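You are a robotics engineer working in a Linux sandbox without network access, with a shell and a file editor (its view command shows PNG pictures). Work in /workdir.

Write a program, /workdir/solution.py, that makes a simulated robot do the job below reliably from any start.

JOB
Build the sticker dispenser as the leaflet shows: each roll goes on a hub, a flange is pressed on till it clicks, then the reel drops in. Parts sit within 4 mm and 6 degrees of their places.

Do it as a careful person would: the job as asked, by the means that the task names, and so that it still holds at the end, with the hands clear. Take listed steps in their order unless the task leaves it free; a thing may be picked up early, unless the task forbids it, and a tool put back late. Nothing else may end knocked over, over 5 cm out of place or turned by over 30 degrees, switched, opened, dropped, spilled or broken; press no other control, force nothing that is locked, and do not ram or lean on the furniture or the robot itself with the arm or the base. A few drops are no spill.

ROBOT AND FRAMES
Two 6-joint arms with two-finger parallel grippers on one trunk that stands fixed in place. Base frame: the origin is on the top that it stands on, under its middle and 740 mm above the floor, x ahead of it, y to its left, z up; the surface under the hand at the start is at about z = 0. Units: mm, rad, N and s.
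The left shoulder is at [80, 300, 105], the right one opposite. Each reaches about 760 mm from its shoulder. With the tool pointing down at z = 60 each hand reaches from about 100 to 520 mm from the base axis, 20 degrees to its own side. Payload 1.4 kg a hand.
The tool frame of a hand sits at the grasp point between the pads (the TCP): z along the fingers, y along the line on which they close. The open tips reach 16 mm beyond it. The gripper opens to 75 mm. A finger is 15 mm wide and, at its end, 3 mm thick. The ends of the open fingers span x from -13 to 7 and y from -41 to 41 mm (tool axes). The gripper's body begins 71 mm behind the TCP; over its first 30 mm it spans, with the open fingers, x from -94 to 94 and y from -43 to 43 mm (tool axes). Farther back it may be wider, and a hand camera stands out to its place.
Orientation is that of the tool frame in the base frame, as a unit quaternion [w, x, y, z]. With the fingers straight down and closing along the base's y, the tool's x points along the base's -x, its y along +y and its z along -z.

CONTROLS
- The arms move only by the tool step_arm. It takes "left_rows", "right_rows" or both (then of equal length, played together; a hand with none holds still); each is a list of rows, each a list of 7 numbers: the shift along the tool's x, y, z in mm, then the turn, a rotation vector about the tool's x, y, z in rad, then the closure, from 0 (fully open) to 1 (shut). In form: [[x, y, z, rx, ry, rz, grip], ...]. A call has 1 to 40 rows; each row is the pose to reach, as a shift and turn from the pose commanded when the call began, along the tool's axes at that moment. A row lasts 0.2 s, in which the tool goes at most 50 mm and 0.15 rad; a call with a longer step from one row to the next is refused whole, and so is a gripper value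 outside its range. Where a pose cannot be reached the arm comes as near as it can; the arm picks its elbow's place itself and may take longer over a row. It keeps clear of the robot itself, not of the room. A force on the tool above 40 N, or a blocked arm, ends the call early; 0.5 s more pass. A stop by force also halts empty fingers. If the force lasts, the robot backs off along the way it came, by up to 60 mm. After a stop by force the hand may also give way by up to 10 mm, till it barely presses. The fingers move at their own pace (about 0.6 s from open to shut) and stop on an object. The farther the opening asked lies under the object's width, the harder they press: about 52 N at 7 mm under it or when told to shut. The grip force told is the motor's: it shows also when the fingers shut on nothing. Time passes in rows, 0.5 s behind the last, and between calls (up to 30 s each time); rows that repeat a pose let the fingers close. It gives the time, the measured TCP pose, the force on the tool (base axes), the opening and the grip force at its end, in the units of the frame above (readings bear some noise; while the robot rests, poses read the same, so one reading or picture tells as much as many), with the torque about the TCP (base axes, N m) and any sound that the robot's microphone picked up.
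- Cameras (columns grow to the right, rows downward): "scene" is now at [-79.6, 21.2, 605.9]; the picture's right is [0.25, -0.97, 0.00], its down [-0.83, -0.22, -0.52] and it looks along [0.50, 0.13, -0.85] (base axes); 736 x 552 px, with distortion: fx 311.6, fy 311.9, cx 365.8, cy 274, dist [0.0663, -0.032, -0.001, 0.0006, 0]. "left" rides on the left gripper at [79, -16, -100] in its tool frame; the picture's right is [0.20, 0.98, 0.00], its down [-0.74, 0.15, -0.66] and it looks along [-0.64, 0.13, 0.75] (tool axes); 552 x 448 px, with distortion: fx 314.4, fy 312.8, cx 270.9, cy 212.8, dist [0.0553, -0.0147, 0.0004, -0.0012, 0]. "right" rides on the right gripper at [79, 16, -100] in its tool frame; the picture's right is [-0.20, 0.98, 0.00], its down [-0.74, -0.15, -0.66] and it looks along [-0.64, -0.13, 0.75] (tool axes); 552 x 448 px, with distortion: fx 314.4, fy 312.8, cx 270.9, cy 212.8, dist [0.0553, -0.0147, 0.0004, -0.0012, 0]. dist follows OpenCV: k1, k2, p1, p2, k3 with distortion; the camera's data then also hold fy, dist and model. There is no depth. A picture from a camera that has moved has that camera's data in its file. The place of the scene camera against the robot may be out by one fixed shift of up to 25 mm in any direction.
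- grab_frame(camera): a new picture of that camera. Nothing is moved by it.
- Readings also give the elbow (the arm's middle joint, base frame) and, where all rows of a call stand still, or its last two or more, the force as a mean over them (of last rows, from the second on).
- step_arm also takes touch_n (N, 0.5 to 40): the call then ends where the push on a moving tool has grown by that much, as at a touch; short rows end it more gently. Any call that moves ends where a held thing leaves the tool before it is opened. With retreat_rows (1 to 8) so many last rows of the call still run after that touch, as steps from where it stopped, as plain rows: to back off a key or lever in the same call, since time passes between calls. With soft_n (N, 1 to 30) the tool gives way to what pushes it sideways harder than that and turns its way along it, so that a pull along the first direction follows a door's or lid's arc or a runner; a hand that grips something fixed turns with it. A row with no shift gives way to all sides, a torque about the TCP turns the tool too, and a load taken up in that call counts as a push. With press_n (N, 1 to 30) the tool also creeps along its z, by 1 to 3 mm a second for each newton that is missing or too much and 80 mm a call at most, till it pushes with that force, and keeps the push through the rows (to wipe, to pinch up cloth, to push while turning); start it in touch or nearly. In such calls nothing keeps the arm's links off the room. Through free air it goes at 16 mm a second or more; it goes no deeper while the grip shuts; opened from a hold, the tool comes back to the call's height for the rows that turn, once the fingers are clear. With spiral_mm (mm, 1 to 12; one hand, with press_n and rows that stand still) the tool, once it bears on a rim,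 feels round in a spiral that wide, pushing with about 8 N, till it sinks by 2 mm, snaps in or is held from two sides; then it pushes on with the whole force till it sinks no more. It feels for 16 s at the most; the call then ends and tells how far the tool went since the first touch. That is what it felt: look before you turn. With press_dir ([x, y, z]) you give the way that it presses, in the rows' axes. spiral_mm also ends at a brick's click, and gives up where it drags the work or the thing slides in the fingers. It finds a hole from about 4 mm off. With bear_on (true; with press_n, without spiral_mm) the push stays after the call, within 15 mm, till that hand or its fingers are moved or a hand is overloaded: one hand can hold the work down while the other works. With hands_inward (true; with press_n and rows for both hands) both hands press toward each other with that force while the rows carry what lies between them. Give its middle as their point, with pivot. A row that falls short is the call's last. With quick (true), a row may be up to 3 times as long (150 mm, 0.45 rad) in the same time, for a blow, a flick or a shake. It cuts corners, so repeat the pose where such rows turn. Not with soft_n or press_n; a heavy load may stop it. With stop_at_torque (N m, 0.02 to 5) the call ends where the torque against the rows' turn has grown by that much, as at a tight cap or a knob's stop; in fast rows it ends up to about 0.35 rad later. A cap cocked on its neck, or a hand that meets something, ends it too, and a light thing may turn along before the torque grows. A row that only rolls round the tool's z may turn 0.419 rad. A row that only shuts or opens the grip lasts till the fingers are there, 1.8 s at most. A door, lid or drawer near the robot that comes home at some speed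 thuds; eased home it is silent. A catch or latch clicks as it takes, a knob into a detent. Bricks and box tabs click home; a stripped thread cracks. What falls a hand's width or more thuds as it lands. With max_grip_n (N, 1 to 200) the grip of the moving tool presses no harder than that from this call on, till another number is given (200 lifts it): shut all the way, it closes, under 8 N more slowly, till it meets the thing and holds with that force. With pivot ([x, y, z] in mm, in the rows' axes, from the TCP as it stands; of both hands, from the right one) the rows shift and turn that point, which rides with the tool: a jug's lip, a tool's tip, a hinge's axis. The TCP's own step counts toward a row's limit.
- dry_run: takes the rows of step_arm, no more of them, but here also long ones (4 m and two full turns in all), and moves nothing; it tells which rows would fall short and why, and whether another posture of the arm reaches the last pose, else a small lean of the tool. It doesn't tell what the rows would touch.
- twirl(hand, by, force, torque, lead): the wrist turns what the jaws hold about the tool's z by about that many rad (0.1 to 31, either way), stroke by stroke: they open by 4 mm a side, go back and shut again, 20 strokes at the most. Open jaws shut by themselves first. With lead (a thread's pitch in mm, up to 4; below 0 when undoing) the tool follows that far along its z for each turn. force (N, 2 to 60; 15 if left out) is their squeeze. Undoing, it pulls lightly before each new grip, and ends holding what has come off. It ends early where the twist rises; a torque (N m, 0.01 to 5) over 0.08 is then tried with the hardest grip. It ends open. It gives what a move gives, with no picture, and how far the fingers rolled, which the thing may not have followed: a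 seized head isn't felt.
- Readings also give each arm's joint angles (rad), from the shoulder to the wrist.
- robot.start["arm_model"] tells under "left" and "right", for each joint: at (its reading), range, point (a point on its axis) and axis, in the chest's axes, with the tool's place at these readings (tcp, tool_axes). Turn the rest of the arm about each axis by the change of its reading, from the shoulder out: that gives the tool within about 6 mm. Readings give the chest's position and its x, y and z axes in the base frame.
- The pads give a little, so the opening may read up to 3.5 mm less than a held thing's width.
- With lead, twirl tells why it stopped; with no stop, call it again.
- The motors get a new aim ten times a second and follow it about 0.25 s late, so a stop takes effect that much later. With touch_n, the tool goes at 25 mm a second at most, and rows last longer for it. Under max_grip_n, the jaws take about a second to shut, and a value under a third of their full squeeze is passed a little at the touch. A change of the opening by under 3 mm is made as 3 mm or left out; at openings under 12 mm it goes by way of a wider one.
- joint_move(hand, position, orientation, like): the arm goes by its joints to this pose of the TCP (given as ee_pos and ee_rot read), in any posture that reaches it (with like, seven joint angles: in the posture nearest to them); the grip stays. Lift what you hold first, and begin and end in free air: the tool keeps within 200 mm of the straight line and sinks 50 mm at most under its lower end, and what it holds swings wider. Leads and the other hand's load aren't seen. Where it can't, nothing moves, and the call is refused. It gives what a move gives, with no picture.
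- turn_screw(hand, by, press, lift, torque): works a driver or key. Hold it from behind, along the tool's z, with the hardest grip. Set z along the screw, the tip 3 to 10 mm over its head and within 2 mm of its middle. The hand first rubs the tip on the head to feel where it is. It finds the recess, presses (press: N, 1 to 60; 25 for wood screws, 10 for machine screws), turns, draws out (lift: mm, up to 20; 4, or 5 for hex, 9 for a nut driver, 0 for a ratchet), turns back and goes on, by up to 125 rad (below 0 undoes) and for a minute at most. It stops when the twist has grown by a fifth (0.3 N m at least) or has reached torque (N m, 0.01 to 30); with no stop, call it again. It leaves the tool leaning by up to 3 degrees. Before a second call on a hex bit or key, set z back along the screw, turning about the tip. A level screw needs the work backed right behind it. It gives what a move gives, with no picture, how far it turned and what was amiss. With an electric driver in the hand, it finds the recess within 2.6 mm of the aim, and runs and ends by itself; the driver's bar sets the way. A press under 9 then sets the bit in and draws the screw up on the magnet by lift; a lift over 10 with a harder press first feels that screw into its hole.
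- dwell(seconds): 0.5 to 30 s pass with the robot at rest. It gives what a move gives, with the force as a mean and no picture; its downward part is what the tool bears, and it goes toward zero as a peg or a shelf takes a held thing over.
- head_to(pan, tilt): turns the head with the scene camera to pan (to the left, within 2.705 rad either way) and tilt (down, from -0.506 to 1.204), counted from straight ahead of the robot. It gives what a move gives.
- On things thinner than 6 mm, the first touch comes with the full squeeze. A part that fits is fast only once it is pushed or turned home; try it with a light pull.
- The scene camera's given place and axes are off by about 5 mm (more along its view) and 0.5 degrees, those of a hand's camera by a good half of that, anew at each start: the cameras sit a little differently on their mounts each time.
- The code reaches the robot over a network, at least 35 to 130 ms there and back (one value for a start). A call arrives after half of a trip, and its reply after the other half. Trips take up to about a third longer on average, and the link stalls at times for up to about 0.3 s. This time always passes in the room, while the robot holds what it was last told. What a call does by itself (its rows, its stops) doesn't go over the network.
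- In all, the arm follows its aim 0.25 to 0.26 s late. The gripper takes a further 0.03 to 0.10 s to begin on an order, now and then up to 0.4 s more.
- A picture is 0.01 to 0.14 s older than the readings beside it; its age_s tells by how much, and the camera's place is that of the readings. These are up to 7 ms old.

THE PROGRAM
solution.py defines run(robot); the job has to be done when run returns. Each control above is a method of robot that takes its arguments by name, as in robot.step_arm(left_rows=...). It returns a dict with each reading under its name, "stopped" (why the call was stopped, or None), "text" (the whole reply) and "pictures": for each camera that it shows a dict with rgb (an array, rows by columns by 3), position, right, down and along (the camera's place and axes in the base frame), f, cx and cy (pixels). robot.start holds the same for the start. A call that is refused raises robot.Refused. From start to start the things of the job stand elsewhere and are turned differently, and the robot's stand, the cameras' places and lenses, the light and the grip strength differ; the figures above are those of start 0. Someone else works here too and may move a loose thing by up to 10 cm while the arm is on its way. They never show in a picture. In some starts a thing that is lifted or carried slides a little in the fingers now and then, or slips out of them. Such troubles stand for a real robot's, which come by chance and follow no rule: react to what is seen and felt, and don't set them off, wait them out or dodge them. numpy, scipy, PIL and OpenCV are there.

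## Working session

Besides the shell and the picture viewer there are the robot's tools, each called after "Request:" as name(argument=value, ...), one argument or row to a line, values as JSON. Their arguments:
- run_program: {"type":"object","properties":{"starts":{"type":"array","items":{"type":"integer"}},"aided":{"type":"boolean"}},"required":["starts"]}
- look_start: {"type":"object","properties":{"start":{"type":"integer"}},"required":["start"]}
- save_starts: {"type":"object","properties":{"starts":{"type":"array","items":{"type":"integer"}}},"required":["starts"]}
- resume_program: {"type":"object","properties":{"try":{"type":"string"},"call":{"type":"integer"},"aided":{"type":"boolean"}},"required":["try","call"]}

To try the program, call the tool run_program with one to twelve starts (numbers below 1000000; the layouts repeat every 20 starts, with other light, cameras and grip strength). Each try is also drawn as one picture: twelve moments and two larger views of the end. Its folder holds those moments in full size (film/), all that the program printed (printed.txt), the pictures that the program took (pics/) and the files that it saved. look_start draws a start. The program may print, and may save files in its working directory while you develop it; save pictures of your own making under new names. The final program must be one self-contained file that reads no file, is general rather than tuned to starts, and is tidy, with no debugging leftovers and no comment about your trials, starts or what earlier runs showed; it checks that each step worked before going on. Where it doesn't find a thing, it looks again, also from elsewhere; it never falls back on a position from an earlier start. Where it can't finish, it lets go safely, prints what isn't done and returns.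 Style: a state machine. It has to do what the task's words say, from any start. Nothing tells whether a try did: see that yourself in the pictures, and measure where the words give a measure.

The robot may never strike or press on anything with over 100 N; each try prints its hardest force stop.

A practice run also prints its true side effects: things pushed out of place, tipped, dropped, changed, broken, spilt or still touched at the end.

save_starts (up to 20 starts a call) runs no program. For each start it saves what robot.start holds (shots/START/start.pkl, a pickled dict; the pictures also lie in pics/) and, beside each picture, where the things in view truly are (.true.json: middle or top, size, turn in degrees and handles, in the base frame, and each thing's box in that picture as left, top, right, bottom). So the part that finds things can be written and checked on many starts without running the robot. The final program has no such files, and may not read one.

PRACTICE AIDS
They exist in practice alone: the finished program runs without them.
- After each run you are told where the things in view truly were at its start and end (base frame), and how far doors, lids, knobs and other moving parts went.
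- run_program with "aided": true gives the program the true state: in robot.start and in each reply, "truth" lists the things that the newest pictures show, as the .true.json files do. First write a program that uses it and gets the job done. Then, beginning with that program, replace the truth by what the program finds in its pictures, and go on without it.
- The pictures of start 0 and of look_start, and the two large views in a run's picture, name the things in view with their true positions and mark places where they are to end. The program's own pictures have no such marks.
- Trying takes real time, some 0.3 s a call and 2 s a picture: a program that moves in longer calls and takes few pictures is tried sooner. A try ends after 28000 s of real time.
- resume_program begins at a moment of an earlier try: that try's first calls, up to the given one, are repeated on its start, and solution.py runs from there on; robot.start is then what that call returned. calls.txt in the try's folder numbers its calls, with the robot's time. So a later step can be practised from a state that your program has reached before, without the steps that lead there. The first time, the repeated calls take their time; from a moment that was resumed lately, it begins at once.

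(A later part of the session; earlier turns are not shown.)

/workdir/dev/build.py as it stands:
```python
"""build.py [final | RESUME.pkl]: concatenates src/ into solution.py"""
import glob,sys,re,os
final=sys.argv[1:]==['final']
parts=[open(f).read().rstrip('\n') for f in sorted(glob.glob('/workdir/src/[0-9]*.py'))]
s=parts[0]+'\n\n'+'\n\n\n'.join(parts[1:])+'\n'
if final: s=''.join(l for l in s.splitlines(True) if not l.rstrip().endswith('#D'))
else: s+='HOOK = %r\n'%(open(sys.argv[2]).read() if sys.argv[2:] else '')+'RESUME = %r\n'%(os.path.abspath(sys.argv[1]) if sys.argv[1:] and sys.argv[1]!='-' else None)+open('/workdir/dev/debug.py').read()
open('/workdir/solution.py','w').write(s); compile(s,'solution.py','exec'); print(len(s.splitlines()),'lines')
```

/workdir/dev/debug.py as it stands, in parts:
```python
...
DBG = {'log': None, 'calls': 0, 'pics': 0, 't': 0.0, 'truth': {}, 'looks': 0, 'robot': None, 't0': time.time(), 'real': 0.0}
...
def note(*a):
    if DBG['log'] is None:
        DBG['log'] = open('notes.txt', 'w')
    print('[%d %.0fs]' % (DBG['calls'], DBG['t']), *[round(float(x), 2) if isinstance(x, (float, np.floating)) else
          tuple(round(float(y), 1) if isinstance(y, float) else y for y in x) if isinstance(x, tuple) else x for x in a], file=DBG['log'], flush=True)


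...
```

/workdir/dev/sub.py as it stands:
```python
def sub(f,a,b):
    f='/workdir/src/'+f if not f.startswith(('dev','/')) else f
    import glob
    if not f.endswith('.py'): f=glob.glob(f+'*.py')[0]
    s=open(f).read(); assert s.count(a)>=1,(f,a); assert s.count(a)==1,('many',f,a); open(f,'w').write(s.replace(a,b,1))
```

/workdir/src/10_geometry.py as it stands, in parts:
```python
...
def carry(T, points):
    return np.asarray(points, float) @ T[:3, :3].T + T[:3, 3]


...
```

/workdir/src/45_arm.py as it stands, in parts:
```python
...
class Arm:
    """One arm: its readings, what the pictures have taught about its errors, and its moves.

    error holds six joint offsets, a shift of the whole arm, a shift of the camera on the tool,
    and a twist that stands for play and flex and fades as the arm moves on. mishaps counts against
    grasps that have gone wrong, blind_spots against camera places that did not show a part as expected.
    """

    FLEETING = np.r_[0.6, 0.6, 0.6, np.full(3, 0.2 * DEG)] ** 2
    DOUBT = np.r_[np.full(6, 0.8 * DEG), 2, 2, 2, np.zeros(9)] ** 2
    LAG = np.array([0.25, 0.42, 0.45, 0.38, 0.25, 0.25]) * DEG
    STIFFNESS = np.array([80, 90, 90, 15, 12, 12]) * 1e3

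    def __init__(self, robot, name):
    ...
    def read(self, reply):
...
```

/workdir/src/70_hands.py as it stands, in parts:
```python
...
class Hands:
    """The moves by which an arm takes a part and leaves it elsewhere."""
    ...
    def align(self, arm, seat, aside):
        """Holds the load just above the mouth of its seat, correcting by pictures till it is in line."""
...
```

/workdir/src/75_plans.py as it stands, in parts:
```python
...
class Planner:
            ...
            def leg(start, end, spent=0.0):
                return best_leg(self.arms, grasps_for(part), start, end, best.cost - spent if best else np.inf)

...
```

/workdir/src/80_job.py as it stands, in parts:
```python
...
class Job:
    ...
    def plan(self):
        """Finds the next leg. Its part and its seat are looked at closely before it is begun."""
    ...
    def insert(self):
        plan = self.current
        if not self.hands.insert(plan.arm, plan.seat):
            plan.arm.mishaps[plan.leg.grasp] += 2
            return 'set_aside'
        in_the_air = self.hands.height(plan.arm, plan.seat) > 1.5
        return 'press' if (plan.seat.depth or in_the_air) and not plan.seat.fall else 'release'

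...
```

View /workdir/pics/a.png

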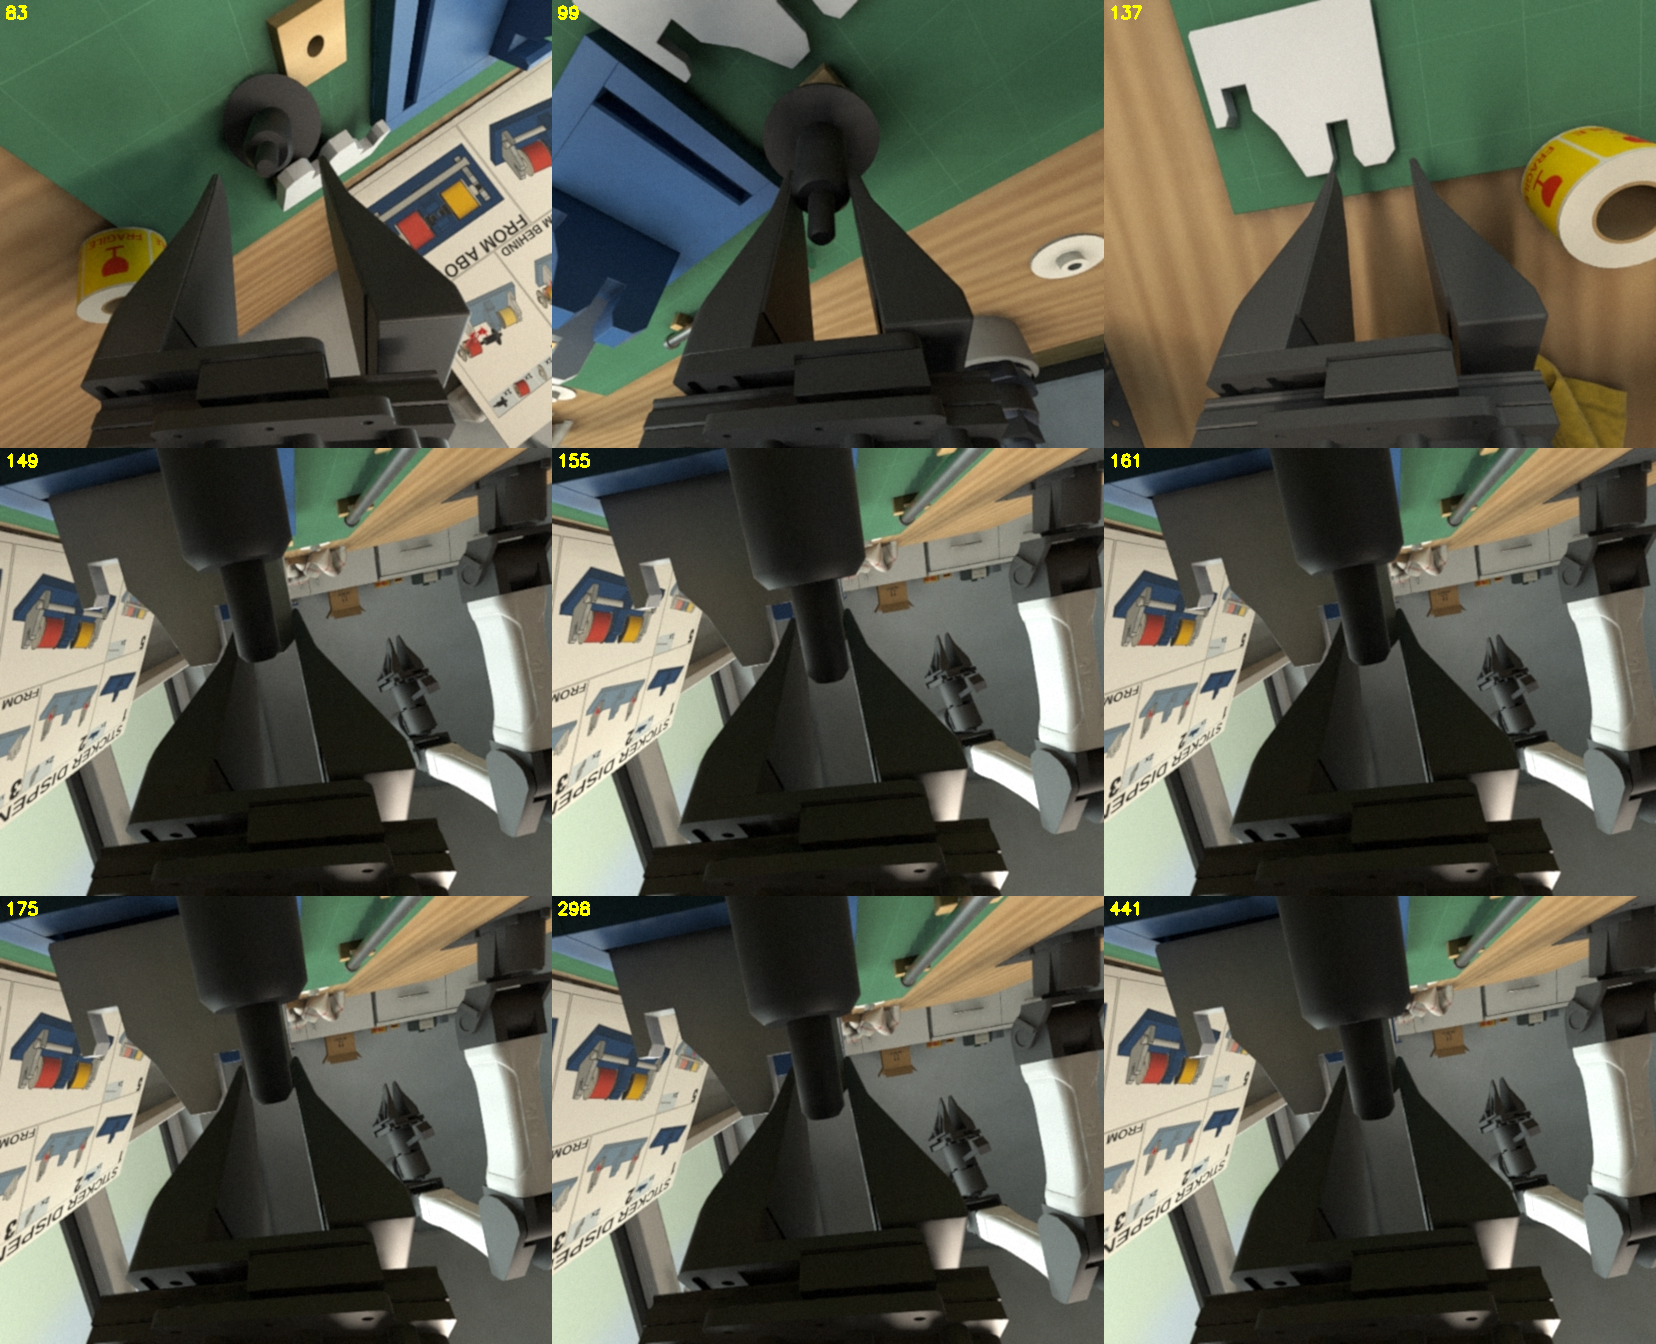

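```bash
cd /workdir; sed -n 1,50p src/50_planner.py; sed -n 92,232p src/50_planner.py
```

```text
# ---------------------------------------------------------------- grasps

class Grasp:
    """A part's pose in the tool frame: one of its points between the pads, its top leaning towards the camera."""

    def __init__(self, point, lean, width, spin=0, depth=7.0, cost=0.0):
        R = turn(-EY * lean * DEG) @ DOWN @ turn(EZ * spin * DEG)
        self.T, self.width, self.cost = pose(EZ * depth - R @ point, R), width, cost
        self.lean = lean  #D

    def as_held(self, T):
        grasp = copy(self)
        grasp.T = T
        return grasp


def roll_grasps():
    return [Grasp((0, 0, 21), lean, 54) for lean in range(-84, 85, 12)]


def flange_grasp(lean, aside, cost=0.0):
    """The boss between the fingertips, whose lowest corner is just above the disc and so far aside of the axis."""
    x, z = np.copysign(1, lean) * (aside - 5.5 * np.cos(lean * DEG)), 3.2 + 5.5 * abs(np.sin(lean * DEG))
    return Grasp((x, 0, z), lean, 20, depth=TIP, cost=cost + abs(lean + 6) / 25)


GRASPS = {
    'yellow': roll_grasps(), 'red': roll_grasps(),
    'hub': [Grasp((0, 0, 52), lean, 24) for lean in range(-120, 73, 12)] + [Grasp((0, 0, 57), 84, 24, depth=9)]
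    + [Grasp((0, 0, z), lean, 10, depth=10, cost=2) for lean, z in ((90, 1.5), (102, 0.5), (114, -0.7))],
    'spool': [Grasp((0, 0, 78), lean, 10, depth=9) for lean in range(-96, 49, 12)],
    'reel': [Grasp((0, 0, 36.5), lean, 54, cost=(54 - lean) / 4) for lean in (42, 46, 50, 54)]
    + [Grasp((0, 0, 43), lean, 54, cost=2 * (lean > 90)) for lean in (-110, -90, 66, 78, 90, 102, 114)],
    'flange': [flange_grasp(lean, 5.6) for lean in (-18, -12, -6, 0, 8)]
    + [flange_grasp(lean, aside, cost=2) for lean, aside in ((-42, 0.5), (-30, 2), (20, 1), (30, 0))]
    + [Grasp((0, 0, 1.5), lean, 58, depth=12, cost=2) for lean in (-147, -135, -123, 114, 126, 138, 150)],
    'bar': [Grasp((0, 0, at), lean, 11, depth=depth, cost=at / 40 + depth / 4)
            for at, depth in product((30, 47), (5, 9.5, 11.5)) for lean in (60, 75, 90, 105, 120)],
    'cheek': [Grasp((0, 2, 57), lean, 10, spin) for lean in range(-48, 49, 12) for spin in (90, -90)]
    + [Grasp((0, 34.3, 64), lean, 21, spin, depth=13, cost=2) for lean in (-50, -42, 42, 50) for spin in (0, 180)]
    + [Grasp((0, y, z), lean, width, spin, depth=TIP, cost=4) for y, z, width in ((34.3, 65, 21), (-40.8, 39, 8.4))
       for lean in (-120, -105, -90, -75, -62, 52, 62, 75, 90) for spin in (0, 180)],
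}


def stage_of(part):
    """A hub is called a spool once it has its roll, and a reel with the flange on."""
    return (part.kind, 'spool', 'reel')[len(part.riders)]


class Stance:
    """A tool pose T at which a part is taken or left. The empty hand comes and goes along its fingers."""

    BACK = 36.0

    def __init__(self, T, cost, opening):
        self.T, self.cost, self.opening = T, cost, opening

    @property
    def hover(self):
        return self.T @ pose((0, 0, -self.BACK))


class Station:
    """A pose of a part, from or to which it goes straight up or down by rise, among some obstacles."""

    def __init__(self, room, part, T, rise, obstacles, taking, blocked=False):
        self.room, self.part, self.rise, self.taking, self.blocked = room, part.twin(T), rise, taking, blocked
        self.obstacles = [body for body in obstacles + room.posts
                          if np.linalg.norm(body.centre - self.part.centre) < body.shape.radius + 380]
        self.known, self.barred = {}, set()

    def options(self, arm, grasp):
        """The tool's poses for a grasp, the cheapest for the arm first, and the best stance if known."""
        if (arm, grasp) not in self.known:
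            poses = self.part.T @ symmetries(self.part.kind) @ inverse(grasp.T)
            ways = np.array([poses, poses @ pose((0, 0, -Stance.BACK)), pose((0, 0, self.rise)) @ poses])
            cost = awkwardness(arm.joints(ways)).max(0) + 1.2 * (1 + poses[:, 2, 2])
            cost += (1.5 if self.taking else 4) * np.maximum(poses[:, 2, :3] @ arm.mount[:3, 2] + 0.5, 0)
            for spot in arm.blind_spots if self.taking else ():
                cost += 2.5 * (np.linalg.norm((ways[1] @ arm.mount)[:, :3, 3] - spot, axis=1) < 70)
            points, radii = hand_cloud(arm.name, grasp.width)
            too_low = (poses[:, 2, :3] @ points.T + poses[:, 2, 3:] - radii).min(1) < 1
            cost[too_low | self.blocked | ((arm, grasp) in self.barred)] = np.inf
            order = np.argsort(cost)
            self.known[arm, grasp] = [poses[order], cost[order], None]
        return self.known[arm, grasp]

    def bound(self, arm, grasp):
        _, costs, best = self.options(arm, grasp)
        return best.cost if best else costs[0]

    def stance(self, arm, grasp):
        entry = self.options(arm, grasp)
        if entry[2] is None:
            best = Stance(None, np.inf, 0)
            for T, cost in zip(*entry[:2]):
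                if cost >= best.cost - 0.1:
                    break
                for spare, extra in ((20, 0), (11, 1)) if self.taking else ((9, 0),):
                    opening = min(grasp.width + spare, OPEN)
                    total = cost + extra
                    total += self.crowding(arm, T, grasp.width, opening) if total < best.cost else np.inf
                    best = Stance(T, total, opening) if total < best.cost else best
            entry[2] = best
        return entry[2]

    def is_open(self, arms):
        """Whether any hand can work here at all."""
        return any(self.stance(*pair).cost < np.inf for pair in product(arms, grasps_for(self.part)))

    def least_cost(self, arms, limit=np.inf):
        """The cost of the best stance of any hand, or the limit if there is none under it."""
        for pair in sorted(product(arms, grasps_for(self.part)), key=lambda pair: self.bound(*pair)):
            if pair[1].cost + self.bound(*pair) < limit:
                limit = min(limit, pair[1].cost + self.stance(*pair).cost)
        return limit

    def crowding(self, arm, T, width, opening):
        """The cost of how near the hand comes to other things on its ways in and out."""
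        empty = np.array([T @ pose((0, 0, -back)) for back in (0, 10, 22, Stance.BACK)])
        laden = np.array([shifted(T, EZ * up) for up in np.linspace(0, self.rise, 4)])
        opened, closed = hand_cloud(arm.name, opening), hand_cloud(arm.name, width)
        room = min(clearance(self.obstacles, empty, *opened).min(),
                   distance(self.obstacles, wrist_ends(arm.side, arm.joints(T)), 60).min() - 34)
        if room > 1:
            room = min(room, clearance(self.obstacles, laden, *closed).min())
        if room <= 1 or clearance(self.part.group, empty, *opened, far=3).min() < -0.5:
            return np.inf
        cloth = (self.room.over_clutter(carry(T, opened[0])) - opened[1]).min()
        return 8 / room + 0.05 * max(-cloth, 0)


class Leg:
    """One arm takes a part with one grasp and leaves it elsewhere."""

    def __init__(self, arm, grasp, take, leave):
        self.arm, self.grasp, self.take = arm, grasp, take
        self.cost = 3 + grasp.cost + arm.mishaps[grasp] + take.cost + leave.cost


def best_leg(arms, grasps, start, end, limit=np.inf):
    """The cheapest leg between two stations, or None if there is none under the limit."""
    def bound(pair):
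        first, second = (start, end) if len(start.known) > len(end.known) else (end, start)
        cost = 3 + pair[1].cost + first.bound(*pair)
        return cost + second.bound(*pair) if cost < limit else np.inf
    best = None
    for pair in sorted(product(arms, grasps), key=bound):
        if bound(pair) < limit - 0.3 and end.stance(*pair) and bound(pair) < limit - 0.3:
            leg = Leg(*pair, start.stance(*pair), end.stance(*pair))
            if leg.cost < limit:
                best, limit = leg, leg.cost
    return best


class Nudge:
    """The shut fingers come down at start, a little behind a part, and slide it along by a level shift."""

    RUN_UP, RISE = 7.0, 40.0

    def __init__(self, arm, part, start, shift, cost):
        self.arm, self.part, self.start, self.shift, self.cost = arm, part, start, shift, cost


def nudges(room, arm, part, shift, obstacles):
    """The ways in which an arm can slide a part by a shift."""
    way, (points, radii) = unit(shift), hand_cloud(arm.name, 0)
    tips, spot = points[:, 2] > -20, np.r_[part.centre[:2], room.floor(part.centre, part) + 5]
    for tilt, heading in product((-15, 0, 20, 40), range(0, 360, 45)):
        T = tilted(spot, np.arctan2(way[1], way[0]) + heading * DEG, tilt * DEG) @ pose(-TIP * EZ)
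        if awkwardness(arm.joints(T)) == np.inf:
            continue
        run = np.array([shifted(T, -way * back) for back in np.arange(part.shape.radius + 30, 0, -1.5)])
        touch = run[(clearance(part.group, run, points[tips], radii[tips], far=3) < 1).argmax()]
        start, end = shifted(touch, -way * Nudge.RUN_UP), shifted(touch, shift)
        down, up = (np.linspace(T, shifted(T, EZ * Nudge.RISE), 5) for T in (start, end))
        cost = awkwardness(arm.joints(np.array([down[-1], start, end, up[-1]]))).max()
        if cost < np.inf and 2 < clearance(part.group, down, points, radii).min() < Nudge.RUN_UP + 2:
            spare = clearance(obstacles, np.vstack([down, np.linspace(start, end, 20), up]), points, radii).min()
            if spare > 1.5:
                yield Nudge(arm, part, start, shift, cost + 8 / spare)


def way_clearance(room, arm, path, obstacles):
    """For each set of joint angles, how near the arm and its load come to anything."""
    points, radii = hand_cloud(arm.name, round(arm.gap))
    if arm.load:
        load = surface([arm.load])
        points, radii = np.vstack([points, load]), np.r_[radii, np.zeros(len(load))]
    poses = np.array([arm.pose_at(q) for q in path])
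```

```bash
cd /workdir; python3 - <<'E'
exec(open('/workdir/dev/sub.py').read())
sub('50','''            for spot in arm.blind_spots if self.taking else ():
                cost += 2.5 * (np.linalg.norm((ways[1] @ arm.mount)[:, :3, 3] - spot, axis=1) < 70)
''','''            for spot in arm.blind_spots:
                cost += 2.5 * (np.linalg.norm((ways[1 if self.taking else 2] @ arm.mount)[:, :3, 3] - spot, axis=1) < 70)
''')
sub('80','''            plan.arm.mishaps[plan.leg.grasp] += 2
''','''            plan.arm.mishaps[plan.leg.grasp] += 2
            plan.arm.blind_spots += [carry(plan.arm.T, plan.arm.mount[:3, 3])] * 2
''')
sub('45','''blind_spots against camera places that did not show a part as expected.''','''blind_spots against camera places from which a part or a seat was misjudged.''')
E
cat > dev/h_fail.py <<'E'
# test hook: the first insertion of some steps is given up
_insert=Hands.insert
def insert(self,arm,seat):
    seen=DBG.setdefault('failed',set())
    note('INSERT',job.step,arm.name,carry(arm.T,arm.mount[:3,3]),seat.depth)
    if seat.depth and job.step not in seen and job.step in ('cheek 2','the yellow roll','the flange on the yellow roll','the yellow reel','the hub for the red roll','the bar'):
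        seen.add(job.step); self.align(arm,seat,np.zeros(3)); note('GIVEN UP',job.step); return False
    return _insert(self,arm,seat)
Hands.insert=insert
E
awk 'length>125' src/*.py | grep -v '#D' | cut -c1-60; python3 dev/build.py - dev/h_fail.py
```

```text
2843 lines
```

Request:
run_program(
  starts=[750021,750018],
  aided=true,
)

```text
start 750021: the program ran to its end; ended at 897 s after 580 calls; force stops 0; side effects: none; picture: runs/061_start750021/film.png
truly, at the start (base frame, mm): dispenser base middle [374.0, 102.0, 52.0], turned 91.0 degrees; side cheek middle [440.0, 330.0, 49.0], turned -180.0 degrees; reel hub middle [389.0, 289.0, 46.0], turned 174.0 degrees; yellow sticker roll middle [406.0, -226.0, 27.0], turned 24.0 degrees; side cheek middle [440.0, -70.0, 49.0], turned 180.0 degrees; reel hub middle [377.0, -88.0, 53.0], turned -8.0 degrees; red sticker roll middle [414.0, 424.0, 30.0], turned -99.0 degrees; peel bar middle [254.0, 130.0, 23.0], turned -90.0 degrees; reel flange middle [269.0, 525.0, 6.0], turned 16.0 degrees; reel flange middle [88.0, -125.0, 6.0], turned 152.0 degrees; yellow t-shirt middle [329.0, -428.0, 32.0], its own corners (two of the hem, then the upper outer ends) [[325.0, -349.0, 1.0], [333.0, -421.0, 1.0], [231.0, -477.0, 1.0], [406.0, -373.0, 1.0]], the middle of its top edge [307.0, -512.0, 5.0], 20% lying open; green work board middle [355.0, 130.0, 12.0], turned -90.0 degrees; sticker dispenser leaflet middle [613.0, 163.0, 133.0], turned -89.0 degrees; duster middle [282.0, 695.0, 20.0], its own corners [[341.0, 718.0, 1.0], [401.0, 663.0, 24.0], [206.0, 648.0, 1.0], [282.0, 795.0, 1.0]], 23% lying open
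truly, at the end (base frame, mm): dispenser base middle [374.0, 102.0, 52.0], turned 91.0 degrees; side cheek middle [373.0, 189.0, 55.0], turned 91.0 degrees; reel hub middle [355.0, 149.0, 74.0], turned 1.0 degrees; yellow sticker roll middle [357.0, 54.0, 73.0], turned 0.0 degrees; side cheek middle [375.0, 15.0, 55.0], turned 90.0 degrees; reel hub middle [357.0, 55.0, 74.0], turned 0.0 degrees; red sticker roll middle [356.0, 148.0, 73.0], turned -178.0 degrees; peel bar middle [405.0, 102.0, 49.0], turned 90.0 degrees; reel flange middle [355.0, 177.0, 74.0], turned -179.0 degrees; reel flange middle [357.0, 27.0, 74.0], turned 0.0 degrees; yellow t-shirt middle [329.0, -428.0, 32.0], its own corners (two of the hem, then the upper outer ends) [[325.0, -349.0, 1.0], [333.0, -421.0, 1.0], [231.0, -477.0, 1.0], [406.0, -373.0, 1.0]], the middle of its top edge [307.0, -512.0, 5.0], 20% lying open
Trouble with the red roll: the load has slipped in the fingers.
The dispenser is built.
calls 580 t 896.6 real 1083/1296

start 750018: the program ran to its end; ended at 973 s after 547 calls; force stops 0; side effects: none; picture: runs/061_start750018/film.png
truly, at the start (base frame, mm): dispenser base middle [398.0, 5.0, 52.0], turned -87.0 degrees; side cheek middle [440.0, 230.0, 49.0], turned 180.0 degrees; reel hub middle [385.0, 233.0, 53.0], turned -177.0 degrees; yellow sticker roll middle [468.0, -267.0, 30.0], turned -17.0 degrees; side cheek middle [440.0, -170.0, 49.0], turned 180.0 degrees; reel hub middle [376.0, -184.0, 53.0], turned 53.0 degrees; red sticker roll middle [462.0, 417.0, 21.0], turned 94.0 degrees; peel bar middle [254.0, 30.0, 23.0], turned -90.0 degrees; reel flange middle [234.0, 252.0, 15.0], turned 14.0 degrees; reel flange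 middle [194.0, -225.0, 11.0], turned 47.0 degrees; yellow t-shirt middle [329.0, -528.0, 32.0], its own corners (two of the hem, then the upper outer ends) [[325.0, -449.0, 1.0], [333.0, -521.0, 1.0], [231.0, -577.0, 1.0], [406.0, -473.0, 1.0]], the middle of its top edge [307.0, -612.0, 5.0], 20% lying open; green work board middle [355.0, 30.0, 12.0], turned -90.0 degrees; duster middle [282.0, 595.0, 20.0], its own corners [[341.0, 618.0, 1.0], [401.0, 563.0, 24.0], [206.0, 548.0, 1.0], [282.0, 695.0, 1.0]], 23% lying open; sticker dispenser leaflet middle [628.0, 19.0, 133.0], turned -89.0 degrees
truly, at the end (base frame, mm): dispenser base middle [398.0, 5.0, 52.0], turned -87.0 degrees; side cheek middle [393.0, 92.0, 55.0], turned -87.0 degrees; reel hub middle [419.0, -40.0, 74.0], turned 2.0 degrees; yellow sticker roll middle [413.0, 51.0, 73.0], turned 3.0 degrees; side cheek middle [402.0, -82.0, 55.0], turned -87.0 degrees; reel hub middle [413.0, 52.0, 74.0], turned -177.0 degrees; red sticker roll middle [419.0, -40.0, 73.0], turned -178.0 degrees; peel bar middle [368.0, 3.0, 49.0], turned -87.0 degrees; reel flange middle [420.0, -68.0, 74.0], turned -178.0 degrees; reel flange middle [412.0, 80.0, 74.0], turned -177.0 degrees; duster middle [282.0, 595.0, 20.0], its own corners [[341.0, 618.0, 1.0], [401.0, 563.0, 24.0], [206.0, 548.0, 1.0], [282.0, 695.0, 1.0]], 23% lying open; yellow t-shirt middle [329.0, -528.0, 32.0], its own corners (two of the hem, then the upper outer ends) [[325.0, -449.0, 1.0], [333.0, -521.0, 1.0], [231.0, -577.0, 1.0], [406.0, -473.0, 1.0]], the middle of its top edge [307.0, -612.0, 5.0], 20% lying open
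The dispenser is built.
calls 547 t 973.1 real 1130/1414
```

```bash
cd /workdir; for r in 061_start750021 061_start750018; do grep -h "INSERT\|GIVEN" runs/$r/notes.txt | awk '!/\] 0.0$/' | sed 's/^\[[0-9]* [0-9]*s\] //' | awk '/GIVEN/{getline n; print p " => " n} {p=$0}' | cut -c1-170; echo; done
```

```text
INSERT cheek 2 right [253.6   9.  158. ] 14.0 => INSERT cheek 2 left [258.9 -20.9 166.3] 14.0
INSERT the yellow roll right [ 266.5 -154.2  208.8] 66.0 => INSERT the yellow roll right [214.6 -90.8 188.4] 66.0
INSERT the flange on the yellow roll right [ 247.7 -137.   207.9] 22.0 => INSERT the flange on the yellow roll right [221.3 -61.2 195.7] 22.0
INSERT the yellow reel right [335.4 -92.1 136.6] 24 => INSERT the yellow reel right [319.6 -84.8 160.5] 24
INSERT the hub for the red roll left [205.1 280.9 119.3] 10 => INSERT the hub for the red roll left [240.6 225.6 142.8] 10
INSERT the bar left [399.9 232.5 126.3] 16 => INSERT the bar left [446.6 -12.7 187. ] 16

INSERT cheek 2 right [ 428.3 -193.   129. ] 14.0 => INSERT cheek 2 right [312.3 -58.2 172.6] 14.0
INSERT the yellow roll right [ 251.6 -173.4  210.1] 66.0 => INSERT the yellow roll right [ 234.6 -100.   185.6] 66.0
INSERT the flange on the yellow roll right [351.1 -85.3 227. ] 22.0 => INSERT the flange on the yellow roll right [ 246.4 -176.2  200.3] 22.0
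INSERT the yellow reel left [394.7 200.2 124.4] 24 => INSERT the yellow reel left [389.1 186.6 140.2] 24
INSERT the hub for the red roll left [233.8 -65.3 114.2] 10 => INSERT the hub for the red roll right [ 243. -151.  161.] 10
INSERT the bar left [322.3 168.9 142.7] 16 => INSERT the bar left [259.  138.8 109.3] 16
```

```bash
cd /workdir; python3 dev/build.py final; cp solution.py final_v4.py; diff final_v3.py final_v4.py; grep -c "note(\|checkpoint\|truth\|#D\|DBG\|pickle" solution.py
```

```text
2680 lines
1165c1165
<     grasps that have gone wrong, blind_spots against camera places that did not show a part as expected.
---
>     grasps that have gone wrong, blind_spots against camera places from which a part or a seat was misjudged.
1491,1492c1491,1492
<             for spot in arm.blind_spots if self.taking else ():
<                 cost += 2.5 * (np.linalg.norm((ways[1] @ arm.mount)[:, :3, 3] - spot, axis=1) < 70)
---
>             for spot in arm.blind_spots:
>                 cost += 2.5 * (np.linalg.norm((ways[1 if self.taking else 2] @ arm.mount)[:, :3, 3] - spot, axis=1) < 70)
2599a2600
>             plan.arm.blind_spots += [carry(plan.arm.T, plan.arm.mount[:3, 3])] * 2
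0
```

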